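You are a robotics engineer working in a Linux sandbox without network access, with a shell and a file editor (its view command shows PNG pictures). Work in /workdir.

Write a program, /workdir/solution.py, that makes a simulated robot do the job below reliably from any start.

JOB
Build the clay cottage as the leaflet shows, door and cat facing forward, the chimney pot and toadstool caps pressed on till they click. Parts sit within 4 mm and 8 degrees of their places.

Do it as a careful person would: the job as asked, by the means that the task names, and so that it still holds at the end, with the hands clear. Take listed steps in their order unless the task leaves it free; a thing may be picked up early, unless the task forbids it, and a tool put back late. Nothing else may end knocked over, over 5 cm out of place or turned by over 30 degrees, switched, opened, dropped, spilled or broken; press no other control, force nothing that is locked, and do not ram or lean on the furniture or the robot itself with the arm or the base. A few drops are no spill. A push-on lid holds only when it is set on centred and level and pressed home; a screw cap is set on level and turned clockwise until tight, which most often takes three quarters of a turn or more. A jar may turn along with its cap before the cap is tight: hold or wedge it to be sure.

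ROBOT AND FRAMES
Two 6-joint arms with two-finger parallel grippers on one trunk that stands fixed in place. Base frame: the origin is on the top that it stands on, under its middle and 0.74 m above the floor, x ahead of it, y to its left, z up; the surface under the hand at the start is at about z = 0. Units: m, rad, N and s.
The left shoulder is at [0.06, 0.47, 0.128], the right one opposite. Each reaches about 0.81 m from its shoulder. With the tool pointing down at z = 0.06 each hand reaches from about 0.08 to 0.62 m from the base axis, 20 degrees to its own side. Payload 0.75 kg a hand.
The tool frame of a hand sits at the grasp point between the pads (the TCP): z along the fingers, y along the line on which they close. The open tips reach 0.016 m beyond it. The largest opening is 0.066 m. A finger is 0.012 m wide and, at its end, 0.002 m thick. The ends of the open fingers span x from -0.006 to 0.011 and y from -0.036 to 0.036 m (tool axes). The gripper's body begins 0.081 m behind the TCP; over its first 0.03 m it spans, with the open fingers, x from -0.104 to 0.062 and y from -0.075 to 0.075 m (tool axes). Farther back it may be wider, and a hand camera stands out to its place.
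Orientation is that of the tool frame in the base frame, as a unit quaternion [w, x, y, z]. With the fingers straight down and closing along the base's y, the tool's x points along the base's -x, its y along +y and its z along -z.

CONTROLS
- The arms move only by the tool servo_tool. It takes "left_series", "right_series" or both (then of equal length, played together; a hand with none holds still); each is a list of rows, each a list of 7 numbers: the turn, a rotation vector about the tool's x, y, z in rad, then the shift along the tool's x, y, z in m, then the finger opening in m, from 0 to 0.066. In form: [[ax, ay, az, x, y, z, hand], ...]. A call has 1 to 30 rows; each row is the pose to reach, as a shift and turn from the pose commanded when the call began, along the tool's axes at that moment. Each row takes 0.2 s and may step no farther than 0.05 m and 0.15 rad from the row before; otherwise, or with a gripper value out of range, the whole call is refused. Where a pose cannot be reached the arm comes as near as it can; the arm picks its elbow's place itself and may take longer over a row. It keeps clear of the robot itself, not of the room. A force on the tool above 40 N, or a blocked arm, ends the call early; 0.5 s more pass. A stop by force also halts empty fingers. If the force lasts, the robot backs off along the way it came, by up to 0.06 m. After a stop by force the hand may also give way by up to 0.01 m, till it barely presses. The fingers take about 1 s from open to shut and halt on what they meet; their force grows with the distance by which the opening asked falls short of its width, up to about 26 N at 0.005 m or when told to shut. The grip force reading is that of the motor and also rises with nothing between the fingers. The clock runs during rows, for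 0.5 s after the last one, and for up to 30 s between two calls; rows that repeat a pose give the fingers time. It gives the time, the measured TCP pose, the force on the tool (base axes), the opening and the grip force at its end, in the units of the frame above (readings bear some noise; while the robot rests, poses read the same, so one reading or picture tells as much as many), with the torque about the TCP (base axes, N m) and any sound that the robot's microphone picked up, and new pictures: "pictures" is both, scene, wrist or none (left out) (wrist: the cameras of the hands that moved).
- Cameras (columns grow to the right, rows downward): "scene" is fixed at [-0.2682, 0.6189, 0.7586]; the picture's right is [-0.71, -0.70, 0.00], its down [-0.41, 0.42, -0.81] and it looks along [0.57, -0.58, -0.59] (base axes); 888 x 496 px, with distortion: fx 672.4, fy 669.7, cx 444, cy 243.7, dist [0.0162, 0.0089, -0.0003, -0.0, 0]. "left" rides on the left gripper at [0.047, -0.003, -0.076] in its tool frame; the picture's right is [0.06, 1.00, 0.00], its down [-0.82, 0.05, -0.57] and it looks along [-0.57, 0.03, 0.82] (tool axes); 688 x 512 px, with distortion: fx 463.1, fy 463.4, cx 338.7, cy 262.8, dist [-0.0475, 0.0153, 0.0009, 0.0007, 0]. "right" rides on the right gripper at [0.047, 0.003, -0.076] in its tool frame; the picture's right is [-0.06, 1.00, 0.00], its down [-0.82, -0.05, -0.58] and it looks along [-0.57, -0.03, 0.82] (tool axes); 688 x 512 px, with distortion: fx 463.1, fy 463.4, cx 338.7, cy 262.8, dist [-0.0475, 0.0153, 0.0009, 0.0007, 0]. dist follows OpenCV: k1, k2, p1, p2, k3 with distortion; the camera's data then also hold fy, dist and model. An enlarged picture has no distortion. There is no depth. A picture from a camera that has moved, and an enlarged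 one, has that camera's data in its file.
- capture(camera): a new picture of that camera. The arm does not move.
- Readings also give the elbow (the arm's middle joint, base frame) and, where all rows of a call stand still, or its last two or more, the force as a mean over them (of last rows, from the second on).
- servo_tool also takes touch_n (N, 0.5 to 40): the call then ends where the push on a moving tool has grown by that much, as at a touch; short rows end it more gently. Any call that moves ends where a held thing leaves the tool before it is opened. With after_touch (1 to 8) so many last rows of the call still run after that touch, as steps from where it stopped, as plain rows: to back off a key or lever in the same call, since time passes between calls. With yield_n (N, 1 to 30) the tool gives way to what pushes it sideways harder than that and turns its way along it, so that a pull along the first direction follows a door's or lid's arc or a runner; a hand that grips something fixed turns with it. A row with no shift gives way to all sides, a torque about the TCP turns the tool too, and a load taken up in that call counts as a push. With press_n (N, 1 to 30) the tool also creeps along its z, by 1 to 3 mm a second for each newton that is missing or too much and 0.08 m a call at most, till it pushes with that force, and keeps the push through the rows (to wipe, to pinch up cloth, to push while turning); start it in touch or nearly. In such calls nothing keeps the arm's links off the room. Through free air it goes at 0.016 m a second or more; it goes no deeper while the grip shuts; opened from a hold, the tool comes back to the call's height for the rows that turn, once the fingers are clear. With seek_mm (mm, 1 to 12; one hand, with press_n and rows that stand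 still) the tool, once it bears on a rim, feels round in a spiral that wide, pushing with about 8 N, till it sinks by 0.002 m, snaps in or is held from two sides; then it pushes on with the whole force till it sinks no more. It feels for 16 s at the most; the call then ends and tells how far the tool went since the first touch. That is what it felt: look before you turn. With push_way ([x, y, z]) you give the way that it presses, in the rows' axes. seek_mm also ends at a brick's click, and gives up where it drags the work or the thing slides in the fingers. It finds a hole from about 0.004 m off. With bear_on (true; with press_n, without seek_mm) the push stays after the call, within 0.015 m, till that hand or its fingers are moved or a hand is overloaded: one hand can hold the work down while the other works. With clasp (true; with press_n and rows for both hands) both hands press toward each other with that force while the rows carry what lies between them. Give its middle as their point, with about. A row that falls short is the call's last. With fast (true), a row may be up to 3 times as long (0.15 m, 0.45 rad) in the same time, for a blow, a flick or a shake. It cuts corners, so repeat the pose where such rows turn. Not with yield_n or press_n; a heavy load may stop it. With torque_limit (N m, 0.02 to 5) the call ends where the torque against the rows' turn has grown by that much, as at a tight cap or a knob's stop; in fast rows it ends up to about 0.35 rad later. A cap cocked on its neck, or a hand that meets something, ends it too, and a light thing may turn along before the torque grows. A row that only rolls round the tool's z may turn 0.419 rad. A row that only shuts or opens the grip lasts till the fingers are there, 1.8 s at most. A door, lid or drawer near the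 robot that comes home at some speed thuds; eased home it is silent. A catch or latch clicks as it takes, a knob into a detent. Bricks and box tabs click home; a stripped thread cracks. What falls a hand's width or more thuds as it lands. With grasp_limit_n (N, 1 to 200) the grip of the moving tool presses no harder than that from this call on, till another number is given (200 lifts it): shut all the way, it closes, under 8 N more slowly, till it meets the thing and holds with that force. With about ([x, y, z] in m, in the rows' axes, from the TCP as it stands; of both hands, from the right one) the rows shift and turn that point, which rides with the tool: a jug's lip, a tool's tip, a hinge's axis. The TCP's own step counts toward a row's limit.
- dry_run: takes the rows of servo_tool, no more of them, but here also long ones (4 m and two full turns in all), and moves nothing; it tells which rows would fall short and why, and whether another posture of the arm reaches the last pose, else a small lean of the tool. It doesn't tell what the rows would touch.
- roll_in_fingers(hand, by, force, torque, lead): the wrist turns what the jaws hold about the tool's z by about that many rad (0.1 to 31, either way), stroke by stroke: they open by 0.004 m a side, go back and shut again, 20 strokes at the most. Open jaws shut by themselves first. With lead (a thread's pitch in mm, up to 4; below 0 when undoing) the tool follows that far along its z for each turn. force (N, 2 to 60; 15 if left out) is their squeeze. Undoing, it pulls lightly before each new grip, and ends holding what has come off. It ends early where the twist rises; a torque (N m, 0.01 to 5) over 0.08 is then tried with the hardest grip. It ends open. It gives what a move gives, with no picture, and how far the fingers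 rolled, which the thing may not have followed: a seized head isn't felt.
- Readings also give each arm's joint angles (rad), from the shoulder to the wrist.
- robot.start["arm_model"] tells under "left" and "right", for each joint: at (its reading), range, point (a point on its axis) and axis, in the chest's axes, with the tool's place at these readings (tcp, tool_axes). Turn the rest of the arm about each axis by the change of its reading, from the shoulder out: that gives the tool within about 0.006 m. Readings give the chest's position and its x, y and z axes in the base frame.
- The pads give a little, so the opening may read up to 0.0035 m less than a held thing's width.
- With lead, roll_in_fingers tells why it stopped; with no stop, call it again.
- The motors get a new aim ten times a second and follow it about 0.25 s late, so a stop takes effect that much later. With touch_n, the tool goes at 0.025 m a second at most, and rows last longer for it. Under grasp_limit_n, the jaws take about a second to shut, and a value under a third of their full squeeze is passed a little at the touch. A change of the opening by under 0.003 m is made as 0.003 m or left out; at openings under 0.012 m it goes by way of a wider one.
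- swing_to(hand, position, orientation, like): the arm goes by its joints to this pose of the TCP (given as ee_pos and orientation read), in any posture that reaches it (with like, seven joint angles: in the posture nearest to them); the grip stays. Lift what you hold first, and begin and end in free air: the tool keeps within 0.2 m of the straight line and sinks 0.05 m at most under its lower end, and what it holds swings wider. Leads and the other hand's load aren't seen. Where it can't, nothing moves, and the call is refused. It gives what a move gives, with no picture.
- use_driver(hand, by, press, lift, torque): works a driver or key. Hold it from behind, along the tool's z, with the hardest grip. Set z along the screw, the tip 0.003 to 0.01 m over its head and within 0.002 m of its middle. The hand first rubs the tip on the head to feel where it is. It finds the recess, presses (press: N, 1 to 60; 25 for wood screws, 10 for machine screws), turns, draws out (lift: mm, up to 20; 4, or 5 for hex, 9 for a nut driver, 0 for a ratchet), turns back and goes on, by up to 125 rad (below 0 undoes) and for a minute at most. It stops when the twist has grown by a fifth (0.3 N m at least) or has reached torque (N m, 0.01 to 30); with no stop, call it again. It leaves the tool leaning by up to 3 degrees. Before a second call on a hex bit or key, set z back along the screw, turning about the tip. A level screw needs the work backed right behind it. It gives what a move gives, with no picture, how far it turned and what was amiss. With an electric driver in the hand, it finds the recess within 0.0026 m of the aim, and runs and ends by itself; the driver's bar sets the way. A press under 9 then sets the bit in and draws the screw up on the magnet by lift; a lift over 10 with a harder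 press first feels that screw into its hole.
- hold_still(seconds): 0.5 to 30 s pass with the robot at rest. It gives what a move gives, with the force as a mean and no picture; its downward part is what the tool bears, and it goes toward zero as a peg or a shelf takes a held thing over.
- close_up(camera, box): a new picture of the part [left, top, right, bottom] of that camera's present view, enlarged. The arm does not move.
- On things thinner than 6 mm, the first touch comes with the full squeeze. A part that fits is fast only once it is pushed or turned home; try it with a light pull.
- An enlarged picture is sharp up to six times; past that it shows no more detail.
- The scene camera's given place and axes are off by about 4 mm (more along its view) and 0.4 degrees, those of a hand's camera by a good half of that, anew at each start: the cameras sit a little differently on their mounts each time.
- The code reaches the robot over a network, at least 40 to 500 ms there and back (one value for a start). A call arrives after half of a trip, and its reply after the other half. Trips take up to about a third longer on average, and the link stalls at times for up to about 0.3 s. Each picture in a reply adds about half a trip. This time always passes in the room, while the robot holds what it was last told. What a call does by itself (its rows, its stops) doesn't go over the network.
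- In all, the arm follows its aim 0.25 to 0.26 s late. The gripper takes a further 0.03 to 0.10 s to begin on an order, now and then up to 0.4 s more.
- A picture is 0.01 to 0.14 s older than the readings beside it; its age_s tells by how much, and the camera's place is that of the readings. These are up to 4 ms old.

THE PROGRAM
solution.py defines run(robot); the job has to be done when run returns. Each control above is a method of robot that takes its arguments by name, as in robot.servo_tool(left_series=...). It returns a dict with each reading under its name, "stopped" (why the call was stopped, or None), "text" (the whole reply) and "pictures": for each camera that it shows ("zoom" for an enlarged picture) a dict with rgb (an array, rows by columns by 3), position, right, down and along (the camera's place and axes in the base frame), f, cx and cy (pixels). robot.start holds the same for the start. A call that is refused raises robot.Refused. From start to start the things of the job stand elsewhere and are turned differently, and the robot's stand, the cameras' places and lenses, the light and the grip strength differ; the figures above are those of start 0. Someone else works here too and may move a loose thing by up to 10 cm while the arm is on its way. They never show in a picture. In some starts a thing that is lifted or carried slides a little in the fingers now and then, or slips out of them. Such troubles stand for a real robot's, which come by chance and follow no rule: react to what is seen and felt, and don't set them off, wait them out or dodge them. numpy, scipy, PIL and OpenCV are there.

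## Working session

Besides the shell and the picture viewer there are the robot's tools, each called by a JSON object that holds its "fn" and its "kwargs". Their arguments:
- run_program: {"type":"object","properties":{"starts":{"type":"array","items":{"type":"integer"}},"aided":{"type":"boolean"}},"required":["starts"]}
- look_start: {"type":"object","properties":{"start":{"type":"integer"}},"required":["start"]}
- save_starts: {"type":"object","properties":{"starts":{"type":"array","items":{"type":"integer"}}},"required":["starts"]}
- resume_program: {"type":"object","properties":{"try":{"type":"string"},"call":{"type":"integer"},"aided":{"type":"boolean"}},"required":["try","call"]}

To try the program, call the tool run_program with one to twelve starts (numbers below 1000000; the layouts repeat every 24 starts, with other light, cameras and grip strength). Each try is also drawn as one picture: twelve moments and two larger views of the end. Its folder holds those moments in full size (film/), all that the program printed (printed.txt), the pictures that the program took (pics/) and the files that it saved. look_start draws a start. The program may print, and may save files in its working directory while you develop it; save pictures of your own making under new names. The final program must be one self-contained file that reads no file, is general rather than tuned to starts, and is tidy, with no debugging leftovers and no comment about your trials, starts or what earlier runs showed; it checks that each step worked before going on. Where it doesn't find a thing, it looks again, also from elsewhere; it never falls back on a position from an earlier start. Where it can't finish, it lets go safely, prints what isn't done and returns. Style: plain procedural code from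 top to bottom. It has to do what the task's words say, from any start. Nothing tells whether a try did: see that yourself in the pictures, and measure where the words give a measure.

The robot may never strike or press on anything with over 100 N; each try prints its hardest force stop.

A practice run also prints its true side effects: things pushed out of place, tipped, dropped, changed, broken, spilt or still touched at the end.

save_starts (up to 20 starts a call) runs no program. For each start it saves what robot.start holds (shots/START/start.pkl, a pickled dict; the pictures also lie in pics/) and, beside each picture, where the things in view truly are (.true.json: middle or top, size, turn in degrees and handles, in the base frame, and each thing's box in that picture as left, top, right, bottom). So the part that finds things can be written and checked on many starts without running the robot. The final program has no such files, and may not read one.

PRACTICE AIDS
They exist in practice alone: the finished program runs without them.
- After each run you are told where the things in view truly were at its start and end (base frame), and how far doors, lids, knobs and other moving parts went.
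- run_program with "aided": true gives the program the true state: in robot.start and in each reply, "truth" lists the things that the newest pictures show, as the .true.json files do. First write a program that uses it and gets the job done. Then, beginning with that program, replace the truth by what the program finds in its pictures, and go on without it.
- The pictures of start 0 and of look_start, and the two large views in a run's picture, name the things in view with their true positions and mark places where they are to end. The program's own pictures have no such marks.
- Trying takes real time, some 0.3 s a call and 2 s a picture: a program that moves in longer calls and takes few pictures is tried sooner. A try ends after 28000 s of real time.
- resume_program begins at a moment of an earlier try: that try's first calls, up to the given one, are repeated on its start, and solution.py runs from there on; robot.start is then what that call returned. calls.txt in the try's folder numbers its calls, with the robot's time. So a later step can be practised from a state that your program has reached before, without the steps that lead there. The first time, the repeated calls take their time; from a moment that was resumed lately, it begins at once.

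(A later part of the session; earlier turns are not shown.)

```bash
cd /workdir; cat src/5_world.py
```

```text
# ---------------------------------------------------------------- the things on the table

WORK_AREA = np.array([[-0.12, -0.62], [0.66, 0.42]])
TRUNK_FOOT = 0.072  # a patch this near the origin lies on the trunk's grey foot
CAMERA_SCATTER = spread(0.5, 0.5, 0.5, 0.15, 0.15, 0.15)  # of a calibrated camera from one pose to the next
SEATED = spread(1, 1, 1, 1.5, 1.5, 1.5)  # of a part about a roomy seat
SNUG = spread(0.4, 0.4, 0.3, 0.6, 0.6, 0.6)  # of a part about its seat in the cottage
STEADY = (0.35, 0.15, 0.35, 0.3, 0.4, 0.3)  # the deviations of a part that has not moved in the fingers
GOOD_FIT = 0.27
STORES = ("rack", "stand")


def good(fit):
    return fit is not None and fit.score > GOOD_FIT


def pose_of(thing):
    return thing.local if thing.holder is None else pose_of(thing.holder) @ thing.local


def middle_of(thing):
    return apply(pose_of(thing), thing.kind.centre)


def the(bench, name):
    return next(thing for thing in bench.things if thing.name == name)


def base_of(thing):
    """The thing on the table that carries this one."""
    return thing if thing.holder is None else base_of(thing.holder)


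def family(bench, thing):
    """A thing and all that it holds."""
    return [thing] + [member for part in bench.things if part.holder is thing for member in family(bench, part)]


def new_thing(bench, name, local, holder=None, seat=None):
    thing = Record(name=name, kind=KINDS[name], holder=holder, local=local, seat=seat, floor=0.0,
                   lost=False, known_way_round=False, clicked=False, misfits=[])
    bench.things.append(thing)
    return thing


def is_held(bench, part):
    return any(arm.load is part for arm in bench.arms.values())


def lose(thing):
    """Notes that a thing is not where it was, and has to be looked for."""
    thing.holder, thing.local, thing.seat, thing.lost = None, pose_of(thing), None, True


def empty_sockets(bench, thing):
    filled = [id(part.seat) for part in bench.things if part.holder is thing]
    return [place for place in thing.kind.sockets if id(place) not in filled]


def shape_of(bench, thing):
    """Its solids and the mouths of its empty holes."""
    return thing.kind.solids + [place.mouth for place in empty_sockets(bench, thing) if place.mouth]


def placed(body, pose):
    return Record(**{**vars(body), "points": apply(pose, body.points), "centre": apply(pose, body.centre),
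                     "planes": body.planes @ inv(pose), "sides": body.sides @ inv(pose)})


def assembly(bench, thing):
    """The shape of a thing with all that it holds."""
    parts = [part for part in bench.things if part.holder is thing]
    return shape_of(bench, thing) + [placed(body, part.local) for part in parts for body in assembly(bench, part)]


def stocked(name):
    """The solids of a thing as it comes: the rack and the stand are full."""
    solids = list(KINDS[name].solids)
    for place in KINDS[name].sockets:
        parts = KINDS[place.holds].solids if place.holds and name in STORES else []
        solids += [placed(body, place.seat) for body in parts] or ([place.mouth] if place.mouth else [])
    return solids


def in_front(bench, view, *ignored):
    """Poses in the camera's frame and solids of all that might hide a thing."""
    hands = [(inv(view.pose) @ arm.local, fingers(arm.opening) + GRIPPER_BODY) for arm in bench.arms.values()
             if arm is not view.arm and not arm.parked]
    return hands + [(inv(view.pose) @ pose_of(thing), thing.kind.solids) for thing in bench.things
                    if not thing.lost and not any(thing is other for other in ignored)]


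def tone_map(view):
    return tone(view, cv2.GaussianBlur(view.rgb, (0, 0), 1.0).clip(0))


def colour_map(view, colour):
    if colour not in view.maps:
        view.maps[colour] = likeness(tone_map(view), colour).astype(np.float32)
    return view.maps[colour]


def patches(view, free, name):
    """Places on the table under the patches that have the colour and about the size of such a thing."""
    sort = KINDS[name]
    mask = cv2.morphologyEx(((colour_map(view, sort.colour) > 0.5) * free).astype(np.uint8), cv2.MORPH_OPEN, np.ones((3, 3)))
    _, _, stats, centres = cv2.connectedComponentsWithStats(cv2.morphologyEx(mask, cv2.MORPH_CLOSE, np.ones((5, 5))))
    sizes, places = np.sort(np.ptp(sort.points, axis=0)), []
    for area, centre in zip(stats[1:, cv2.CC_STAT_AREA], centres[1:]):
        ray = view.pose[:3, :3] @ np.r_[(centre - view.centre) / view.focal, 1]
        depth = (sort.centre[2] - view.pose[2, 3]) / min(ray[2], -1e-3)
        place, area = view.pose[:3, 3] + ray * depth, area * (depth / view.focal) ** 2
        least = 0.3 * sizes[0] * sizes[1] if is_small(sort) else 0.04 * sizes[1] * sizes[2]
        within = np.all((place[:2] > WORK_AREA[0]) & (place[:2] < WORK_AREA[1])) and norm(place[:2]) > TRUNK_FOOT
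        if within and least < area < 2 * sizes[1] * sizes[2]:
            places.append((area, place[:2]))
    return [place for _, place in sorted(places, key=lambda item: -item[0])[:6]]


def contrast(view, free, solids, pose, steps, pitch):
    """For each step of a shape from a pose, how far its colours lie inside its outline and not outside; and its outline's size."""
    seen = inv(view.pose) @ pose
    scale = view.focal / max(apply(seen, solids[0].centre)[2], 0.05)
    line = outline(view, seen, solids, [], max(5.0, solids[0].radius * scale / 12), whole=True)
    offsets, worth = (steps @ view.pose[:3, :3]).astype(np.float32), np.zeros(len(steps))
    for colour in set(line.colours) & set(COLOURS) - {"cream"}:
        k = (line.colours == colour) & ~line.inner
        if k.any():
            image, across = np.dstack([colour_map(view, colour), free]), max(2.0, 0.8 * pitch * scale) * line.outward[k]
            sides = [apply(seen, line.points[k] + side * across).astype(np.float32) for side in (-1, 1)]
            inside, outside = [sample(image, project(view, offsets[:, None] + points), cv2.BORDER_CONSTANT) for points in sides]
            worth += np.sum((inside[..., 0] - outside[..., 0] - 0.15) * inside[..., 1] * outside[..., 1], 1)
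    return worth, max(len(line.points), 1)


def slide(view, free, solids, pose, reach, pitch):
    """Slides a shape over the table to where it stands out best in the picture."""
    steps = np.array([(x, y, 0) for x, y in product(np.arange(-reach, reach + pitch / 2, pitch), repeat=2)])
    worth, size = contrast(view, free, solids, pose, steps, pitch)
    return worth.max() / size, moved(pose, steps[worth.argmax()])


def resting_poses(name, fallen):
    """The ways in which a thing may rest on the table, with its middle over the origin."""
    sort = KINDS[name]
    leans = [turn("y", np.pi / 2)] if name == "pot" and not fallen else [np.eye(4)]
    if fallen:
        leans += [turn("y", np.pi / 2)] if sort.symmetry == 0 else [turn("x", np.pi / 2), turn("x", -np.pi / 2)]
    poses = []
    for lean in leans:
        middle = apply(lean, sort.centre)
        rest = moved(lean, -np.r_[middle[:2], apply(lean, sort.points)[:, 2].min()])
        headings = 1 if sort.symmetry == 0 and lean[2, 2] ** 2 > 0.5 else 18 if is_small(sort) else 36
        poses += [turn("z", 2 * np.pi * k / headings) @ rest for k in (range(-2, 3) if name == "leaflet" else range(headings))]
    return poses


def doubt(view, pose, sliding, turning, camera=CAMERA_SCATTER):
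    """The covariance of a pose as seen, for a thing that may be so many mm and degrees off on the table."""
    upright = frame(pose[:3, :3].T)
    return carried(spread(sliding, sliding, 0.6, 0.3, 0.3, turning), upright) + carried(camera, inv(pose) @ view.pose)


def search(bench, view, name, solids, camera=CAMERA_SCATTER):
    """All that looks like such a thing in a picture, apart from the things already known."""
    sort, others = KINDS[name], in_front(bench, view)
    free, found = uncovered(view, others, 3), []
    reach, steps, turning = (0.4 * sort.radius, 4, 8) if is_small(sort) else (sort.radius, 12, 3)
    for place in patches(view, free, name):
        rests = [moved(rest, np.r_[place, 0]) for rest in resting_poses(name, False)]
        tried, fits = [], []
        rough = [slide(view, free, solids, rest, reach, reach / steps) for rest in rests]
        for worth, pose in sorted(rough, key=lambda item: -item[0]):
            if worth > 0.04 and len(tried) < 4 and all(np.trace(pose[:3, :3].T @ other[:3, :3]) < 2.7 for other in tried):
                tried.append(pose)
                if not is_small(sort):
                    finer = [slide(view, free, solids, pose @ turn("z", k * 3.3 * DEG), reach / 6, reach / 30) for k in (-1, 0, 1)]
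                    pose = max(finer, key=lambda item: item[0])[1]
                fits.append(track(view, inv(view.pose) @ pose, solids, doubt(view, pose, 2.5, turning, camera), others))
        fits = [fit for fit in fits if good(fit) and fit.share > 0.15]
        found += sorted(fits, key=lambda fit: -fit.score * fit.count ** 0.5)[:1]
    return found


def on_table(pose, sort, floor=0.0):
    """The nearest pose in which the thing rests squarely on the table, or on a top at this height."""
    axis = np.argmax(abs(pose[2, :3]))
    up = pose[:3, axis] * np.sign(pose[2, axis])
    rotation = Rotation.from_rotvec(np.cross(up, UP)).as_matrix() @ pose[:3, :3]
    if sort.symmetry == 0 and axis < 2:
        rotation = (turn("z", np.arctan2(pose[1, 2], pose[0, 2])) @ turn("y", np.pi / 2))[:3, :3]
    middle = apply(pose, sort.centre) - rotation @ sort.centre
    return frame(rotation, np.r_[middle[:2], floor - (sort.points @ rotation[2]).min()])


def calibrate(bench, sightings):
    """Fits the arms' joint offsets, the cameras' mounts and the things' places to the sightings."""
    things = list({id(seen.thing): seen.thing for seen in sightings}.values())
    column = {id(owner): 12 * k for k, owner in enumerate(bench.arms.values())}
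    column.update({id(thing): 24 + 3 * k for k, thing in enumerate(things)})
    for tolerance in (30, 10, 4, 3, 3):
        normal, pull = np.eye(24 + 3 * len(things)), np.zeros(24 + 3 * len(things))
        for arm in bench.arms.values():
            k = column[id(arm)]
            normal[k:k + 6, k:k + 6], pull[k:k + 6] = np.eye(6) / 0.03 ** 2, -arm.offsets / 0.03 ** 2
            normal[k + 6:k + 12, k + 6:k + 12] = inv(arm.mount_cov)
            pull[k + 6:k + 12] = -inv(arm.mount_cov) @ untwist(inv(arm.first_mount) @ arm.mount)
        for seen in sightings:
            arm, pose = seen.view.arm, seen.thing.local
            tool = forward(arm.side, seen.view.q + arm.offsets)
            expected = inv(tool @ arm.mount) @ pose
            effect = np.c_[-adjoint(inv(pose) @ shift(*tool[:3, 3])) @ jacobian(arm.side, seen.view.q + arm.offsets),
                           -adjoint(inv(expected)), adjoint(frame(pose[:3, :3].T))[:, [0, 1, 5]]]
            keep = inv(np.eye(6) + seen.fit.info @ carried(CAMERA_SCATTER, inv(expected)))
            miss = untwist(inv(seen.fit.seen) @ expected)
            info, force = keep @ seen.fit.info, keep @ (seen.fit.pull - seen.fit.info @ miss)
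            seen.misfit = np.sqrt(max(miss @ info @ miss, 0))
            weight = 1 / (1 + (seen.misfit / tolerance) ** 2)
            columns = np.r_[column[id(arm)] + np.arange(12), column[id(seen.thing)] + np.arange(3)]
            normal[np.ix_(columns, columns)] += weight * effect.T @ info @ effect
            pull[columns] += weight * effect.T @ force
        step = np.linalg.solve(normal, pull)
        for arm in bench.arms.values():
            k = column[id(arm)]
            arm.offsets, arm.mount = arm.offsets + step[k:k + 6], arm.mount @ twist(step[k + 6:k + 12])
            arm.local, arm.cov = forward(arm.side, arm.q + arm.offsets), inv(normal)[k:k + 12, k:k + 12]
        for thing in things:
            x, y, heading = step[column[id(thing)]:][:3]
            thing.local = frame(turn("z", heading)[:3, :3] @ thing.local[:3, :3], thing.local[:3, 3] + [x, y, 0])


def calibrate_mount(arm, view):
    """The fingertips show where the camera really sits on the hand."""
    seen, whole = inv(arm.mount), Record(**{**vars(view), "free": np.ones_like(view.free)})
    whole.free[330:] = 0
    fit = track(whole, seen, fingers(arm.opening)[:2], carried(spread(2.5, 2.5, 3, 0.2, 0.2, 0.2), arm.mount))
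    arm.mount_cov = spread(2.5, 2.5, 3, 0.2, 0.2, 0.2)
    if good(fit):
        arm.mount, arm.mount_cov = inv(fit.seen), carried(fit.cov + spread(0.3, 0.2, 0.3, 0, 0, 0), fit.seen)
    arm.first_mount, arm.cov = arm.mount, np.diag(np.r_[np.full(6, 0.025 ** 2), np.diag(arm.mount_cov)])


def camera_doubt(view):
    """Brings a picture's pose up to date with the calibration, and tells how uncertain it still is."""
    arm = view.arm
    tool = forward(arm.side, view.q + arm.offsets)
    view.pose = tool @ arm.mount
    effect = np.c_[adjoint(inv(view.pose) @ shift(*tool[:3, 3])) @ jacobian(arm.side, view.q + arm.offsets), np.eye(6)]
    return effect @ arm.cov @ effect.T + CAMERA_SCATTER


def slid_along(bench, views, view, fit):
    """The leaflet is too long for one picture: moves its fit along its length to where all the pictures show its ends."""
    pose, solids = view.pose @ fit.seen, KINDS["leaflet"].solids
    steps = np.outer(np.arange(-0.2, 0.2, 0.003), pose[:3, 1])
    worth = sum(contrast(other, uncovered(other, in_front(bench, other), 3), solids, pose, steps, 0.003)[0] for other in views)
    pose = moved(pose, steps[worth.argmax()])
    return track(view, inv(view.pose) @ pose, solids, doubt(view, pose, 2, 1), in_front(bench, view)) or fit


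def sight_again(bench, views, sightings):
    """Adds the other sightings of the thing sighted last, from the nearest picture on, calibrating as it goes."""
    first, thing = sightings[-1].view, sightings[-1].thing
    for view in sorted(views, key=lambda view: (view.arm is not first.arm, norm(view.pose[:3, 3] - first.pose[:3, 3])))[1:]:
        calibrate(bench, sightings)
        camera = camera_doubt(view)
        cov = doubt(view, thing.local, 2, 1, camera)
        fit = track(view, inv(view.pose) @ thing.local, stocked(thing.name), cov, in_front(bench, view, thing))
        if good(fit) and fit.share > 0.15:
            sightings.append(Record(view=view, thing=thing, fit=fit))


def take_stock(bench, views, name, count, sightings):
    """Finds so many things of a kind in the pictures, and adds all sightings of them."""
    fits = []
    for view in sorted(views, key=lambda view: -colour_map(view, KINDS[name].colour).sum()):
        fits += [(view, fit) for fit in search(bench, view, name, stocked(name), camera=camera_doubt(view))]
        if count == 1 and any(fit.score > 0.42 and fit.share > 0.5 for _, fit in fits):
            break
    for view, fit in sorted(fits, key=lambda item: -item[1].score * item[1].share ** 0.5):
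        known = [thing for thing in bench.things if thing.name == name]
        fit = slid_along(bench, views, view, fit) if name == "leaflet" and not known else fit
        pose = on_table(view.pose @ fit.seen, KINDS[name])
        if len(known) < count and all(norm(thing.local[:2, 3] - pose[:2, 3]) > 0.03 for thing in known):
            thing = new_thing(bench, name, pose)
            sightings.append(Record(view=view, thing=thing, fit=fit))
            sight_again(bench, views, sightings)
            for place in thing.kind.sockets if name in STORES else ():
                if place.holds:
                    new_thing(bench, place.holds, place.seat, thing, place)
    for view in views:
        view.maps.clear()


def shaded(view, shade=0.4):
    """The picture, for a part that may be in the shade of a hand."""
    return Record(**{**vars(view), "shade": shade})


def locate(bench, view, thing, sliding=2.0, turning=1.5):
    """Fits a thing that stands on the table to a picture, if need be with all that it holds; None if too little shows."""
    pose, members = thing.local if thing.floor is None else on_table(thing.local, thing.kind, thing.floor), family(bench, thing)
    view, guess, cov = shaded(view, 0.4 * is_small(thing.kind)), inv(view.pose) @ pose, doubt(view, pose, sliding, turning)
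    fit = track(view, guess, shape_of(bench, thing), cov, in_front(bench, view, thing))
    fits = [fit] if fit and fit.count > 60 else []
    if len(members) > 1 and not (fits and fit.score > 0.45):
        fit = track(view, guess, assembly(bench, thing), cov, in_front(bench, view, *members))
    fits += [fit] if fit and fit.count > 30 else []
    return max(fits, key=lambda fit: fit.score, default=None)


def offset(part, local):
    """The twist about its middle by which a part at this pose in its holder is off its place."""
    place = moved(part.seat.seat, part.seat.tight * (not part.clicked) * UP)
    return min((untwist(shift(*-part.kind.centre) @ inv(place @ spin) @ local @ shift(*part.kind.centre))
                for spin in variants(part.kind, 360)), key=lambda step: norm(step[3:]))


def out_of_place(part, local):
    """The roof is not keyed and can be centred again, so it is held to closer limits."""
    wrong, (aside, angle) = offset(part, local), (2.4, 4) if part.name == "roof" else (3.5, 7)
    return norm(wrong[:2]) > aside * MM or norm(wrong[:3]) > 3.8 * MM or norm(wrong[3:]) > angle * DEG


def fit_part(bench, view, part, local, cov):
    guess = inv(view.pose) @ pose_of(part.holder) @ local
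    return track(shaded(view), guess, part.kind.solids, cov, in_front(bench, view, part), 3.0)


def observe_part(bench, view, part):
    """Looks for a part in its holder and returns the best fit. In a snug seat it can only be in place or well out of it."""
    snug = part.name != "roof" and part.holder.name not in STORES
    fit = fit_part(bench, view, part, part.local, SNUG) if snug else None
    if not good(fit):
        roomy = spread(2.5, 2.5, 0.6, 0.7, 0.7, 3) if part.name == "roof" else SEATED * (4 if snug else 1)
        fit = fit_part(bench, view, part, part.local, roomy)
        if good(fit):
            local = inv(pose_of(part.holder)) @ view.pose @ fit.seen
            part.local = local if not snug or out_of_place(part, local) else part.local
    return fit


def about_pinch(local, *sigmas):
    """The covariance of a held part's pose from its deviations in the tool's axes, turning about the fingertips."""
    return carried(spread(*sigmas), inv(local) @ shift(*PINCH))


def slippage(part):
    """The deviations of a part that has slid in the fingers. The cat's round body also rolls between them."""
    return (3, 1, 3, 2, 7, 7) if part.name == "cat" else (3, 0.12, 3, 0.25, 7, 0.25)


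def own_look(bench, view):
    """A hand's picture of its own load: the picture, the tool's pose in it and all that may hide the load."""
    arm = view.arm
    hiding = in_front(bench, view, *family(bench, arm.load)) + [(inv(arm.mount), fingers(arm.opening))]
    return Record(**{**vars(view), "free": np.ones_like(view.free), "shade": 0.7}), inv(arm.mount), hiding


def fit_load(part, looks, local, sigmas):
    """Fits a held part to one picture after the other; returns the sum of the scores and its pose in the tool's frame."""
    cov, worth = about_pinch(local, *sigmas), 0.0
    for view, tool, hiding in looks:
        fit = track(view, tool @ local, part.kind.solids, cov, hiding, 3.0)
        if fit and fit.score > 0.12:
            local, worth = inv(tool) @ fit.seen, worth + fit.score
            cov = fit.cov + about_pinch(local, *STEADY)
    return worth, local


def observe_load(bench, view):
    """Refines from the hand's own picture how a part lies in the fingers; tells whether it lies about as it did."""
    part, looks = view.arm.load, [own_look(bench, view)]
    worth, local = fit_load(part, looks, part.taken, STEADY)
    if worth < 0.15 or fit_load(part, looks, part.taken, slippage(part))[0] > worth + 0.1 + 0.08 * part.alarms:
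        return False
    part.local = local
    return True


def measure_load(bench, own, side):
    """Measures in a hand's own picture and one from the side how a part lies in the fingers; tells whether it could."""
    part, tool, hand = own.arm.load, inv(side.pose) @ own.arm.local, fingers(own.arm.opening)
    tips = track(side, tool, hand[:2], spread(3, 3, 3, 0.3, 0.3, 0.3), [(tool, hand[2:])], 3.0)
    if not good(tips):
        return False
    looks = [(shaded(side), tips.seen @ shift(z=-PAD_OVERHANG), [(tips.seen, hand + GRIPPER_BODY)]), own_look(bench, own)]
    swings = (0, -12, 12, -25, 25, -40, 40, -60, 60)
    guesses = [shift(*PINCH) @ turn("y", angle * DEG) @ shift(*-PINCH) @ part.taken for angle in swings]
    worth = fit_load(part, looks, part.taken, STEADY)[0]
    fits = [fit_load(part, looks[::way], guess, slippage(part)) for guess in guesses for way in (1, -1)]
    fits = [fit_load(part, looks, guess, STEADY) for _, guess in sorted(fits, key=lambda fit: -fit[0])[:4]]
    best = max(fits, key=lambda fit: fit[0])
    if best[0] > max(1.2 * worth, 0.55):
        part.local = part.taken = best[1]
    return max(best[0], worth) > 0.55


# ---------------------------------------------------------------- parts that have fallen

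LOOK_ALIKE = {"white": ("cream", "steel"), "cream": ("steel",), "slate": ("steel",), "orange": ("red",), "red": ("orange",)}
FLIPS = [turn("z", k * np.pi / 2) @ turn("x", over) for k in range(4) for over in (0, np.pi)]


def novelty(bench, view, colour):
    """Where the picture has a colour that neither the table nor the known things account for."""
    alike = (colour, "white", *LOOK_ALIKE.get(colour, ()))
    known = [(seen, [body for body in solids if body.colour in alike]) for seen, solids in in_front(bench, view)]
    own = colour_map(view, colour) * uncovered(view, known, 2)
    return own * np.clip((tone_map(view)[..., 2] - 0.08) / 0.1, 0, 1).astype(np.float32) if colour == "cream" else own


def evidence(bench, view, sort):
    """For each colour of a part, how much each pixel speaks for or against it. What may hide the part says little."""
    own = {colour: novelty(bench, view, colour) for colour in {body.colour for body in sort.solids} & set(COLOURS)}
    standing = [(seen, [body for body in solids if body.colour not in ("green", "wood")]) for seen, solids in in_front(bench, view)]
    hiding, any_own = 0.4 * (1 - uncovered(view, standing, 0)), np.max(list(own.values()), 0)
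    return {colour: np.maximum(0.7 * any_own + 0.3 * own[colour], hiding) - 0.45 for colour in own}


def facets(sort, random):
    """Random points on the outside of a part, about its middle, with their normals and colours."""
    count, bodies = 500, [(body, ConvexHull(body.points)) for body in sort.solids if not body.flat]
    corners = np.vstack([body.points[hull.simplices] for body, hull in bodies])
    areas = np.cumsum(norm(np.cross(corners[:, 1] - corners[:, 0], corners[:, 2] - corners[:, 0]), axis=1))
    k = np.searchsorted(areas, (np.arange(count) + 0.5) / count * areas[-1])
    points = np.sum(corners[k] * random.dirichlet([1, 1, 1], count)[..., None], 1)
    normals = np.vstack([hull.equations[:, :3] for _, hull in bodies])[k]
    colours = np.concatenate([[body.colour] * len(hull.simplices) for body, hull in bodies])[k]
    outer = np.all([((points + normals * MM) @ body.planes[:, :3].T + body.planes[:, 3]).max(1) > 0 for body, _ in bodies], 0)
    return points[outer] - sort.centre, normals[outer], colours[outer]


def tumble(bench, views, name, start, depth):
    """How well and in which pose a part near a point covers the patches of its colours, by a narrowing random search.

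    The point may be wrong by the given depth along the first picture's line of sight.
    """
    sort, random = KINDS[name], np.random.default_rng(0)
    (points, normals, colours), maps = facets(sort, random), [evidence(bench, view, sort) for view in views]
    rests = Rotation.from_matrix([rest[:3, :3] for rest in resting_poses(name, True)])
    turns = Rotation.concatenate([Rotation.random(2000, 0), rests[random.integers(len(rests), size=2000)]])
    middles = start + unit(views[0].pose[:3, 3] - start) * random.uniform(-depth, depth, (4000, 1))
    middles += random.normal(0, min(sort.radius, depth) / 4, (4000, 3))
    for width in np.geomspace(0.3, 0.02, 9):
        matrices = turns.as_matrix()
        places = (middles[:, None] + points @ matrices.transpose(0, 2, 1)).astype(np.float32)
        worth = -30 * np.maximum(-places[..., 2], 0).sum(1)
        for view, images in zip(views, maps):
            facing = np.maximum(np.einsum("pij,pi->pj", matrices, unit(view.pose[:3, 3] - middles)) @ normals.T, 0)
            pixels = project(view, apply(inv(view.pose).astype(np.float32), places))
            blur = 0.3 * width * sort.radius * view.focal / norm(view.pose[:3, 3] - start)
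            for colour in set(colours):
                own = colours == colour
                worth += np.sum(sample(cv2.GaussianBlur(images[colour], (0, 0), blur), pixels[:, own]) * facing[:, own], 1)
        best = np.argsort(-worth)[:60]
        cover = 8 * worth[best[0]] / len(views) / len(points)
        pose = frame(matrices[best[0]], middles[best[0]]) @ shift(*-sort.centre)
        again, jitter = np.r_[best, np.repeat(best, 25)], np.r_[np.zeros((60, 6)), random.normal(0, width, (1500, 6))]
        middles, turns = middles[again] + jitter[:, :3] * sort.radius / 2, Rotation.from_rotvec(jitter[:, 3:]) * turns[again]
    return cover, pose


def rests_on(pose, sort, floor):
    """Tells whether a part lies about squarely on a top at this height."""
    change = on_table(pose, sort, floor) - pose
    return abs(change[:3, 0 if sort.symmetry else 2:3]).max() < 0.05 and abs(apply(change, sort.centre)[2]) < 0.003


def fit_loose(bench, views, part, guess):
    """Fits a part to the pictures from a rough pose, also turned over or round, or set squarely on the table or a board."""
    sort, middle = part.kind, apply(guess, part.kind.centre)
    pivot = shift(*middle - PINCH)
    looks = [(shaded(view), inv(view.pose) @ pivot, in_front(bench, view, part)) for view in views]
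    poses = [guess @ about_middle(sort, flip) for flip in (FLIPS if sort.symmetry else FLIPS[:2])]
    poses += [] if sort.symmetry else [shift(*middle - sort.centre)]
    fits = []
    for pose, floor in product(poses, (None, 0.0, 0.016)):
        pose = pose if floor is None else on_table(pose, sort, floor)
        if norm(apply(pose, sort.centre) - middle) < 0.02:
            local = inv(pivot) @ pose
            for sigmas in ((3.5, 3.5, 3.5, 6, 6, 6), (0.8, 0.8, 0.8, 2, 2, 2)):
                worth, local = fit_load(part, looks, local, np.multiply(sigmas, 1 if floor is None else (1, 1, 0.3, 0.05, 0.05, 1)))
            match = np.mean([colour_match(view, tool @ local, sort.solids) for view, tool, _ in looks])
            square = floor is not None and rests_on(pivot @ local, sort, floor)
            fits.append(Record(score=worth / len(views), pose=pivot @ local, floor=floor if square else None,
                               merit=match / 2 + 0.1 * square))
    return max(fits, key=lambda fit: fit.score + fit.merit)


def make_out(bench, views, part, start):
    """The best fit of a part that lies anyhow near a point; None if it does not seem to be there."""
    first = tumble(bench, views, part.name, start, 0.05)
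    cover, pose = max(first, tumble(bench, views, part.name, apply(first[1], part.kind.centre), 0.006), key=lambda fit: fit[0])
    fit = fit_loose(bench, views, part, pose) if cover > 0.2 else None
    return fit if fit and fit.score > 0.3 else None


def settle(bench, part, fit):
    """Notes where a part has been found, which may be in a socket for it."""
    part.local, part.floor = fit.pose, fit.floor
    for holder in bench.things:
        for place in empty_sockets(bench, holder) if not holder.lost else ():
            seat = seat_pose(holder, place)
            if place.holds == part.name and norm(apply(seat, part.kind.centre) - middle_of(part)) < 0.005 and fit.pose[2, 2] > 0.98:
                part.holder, part.local, part.seat, part.clicked = holder, inv(pose_of(holder)) @ fit.pose, place, False
```

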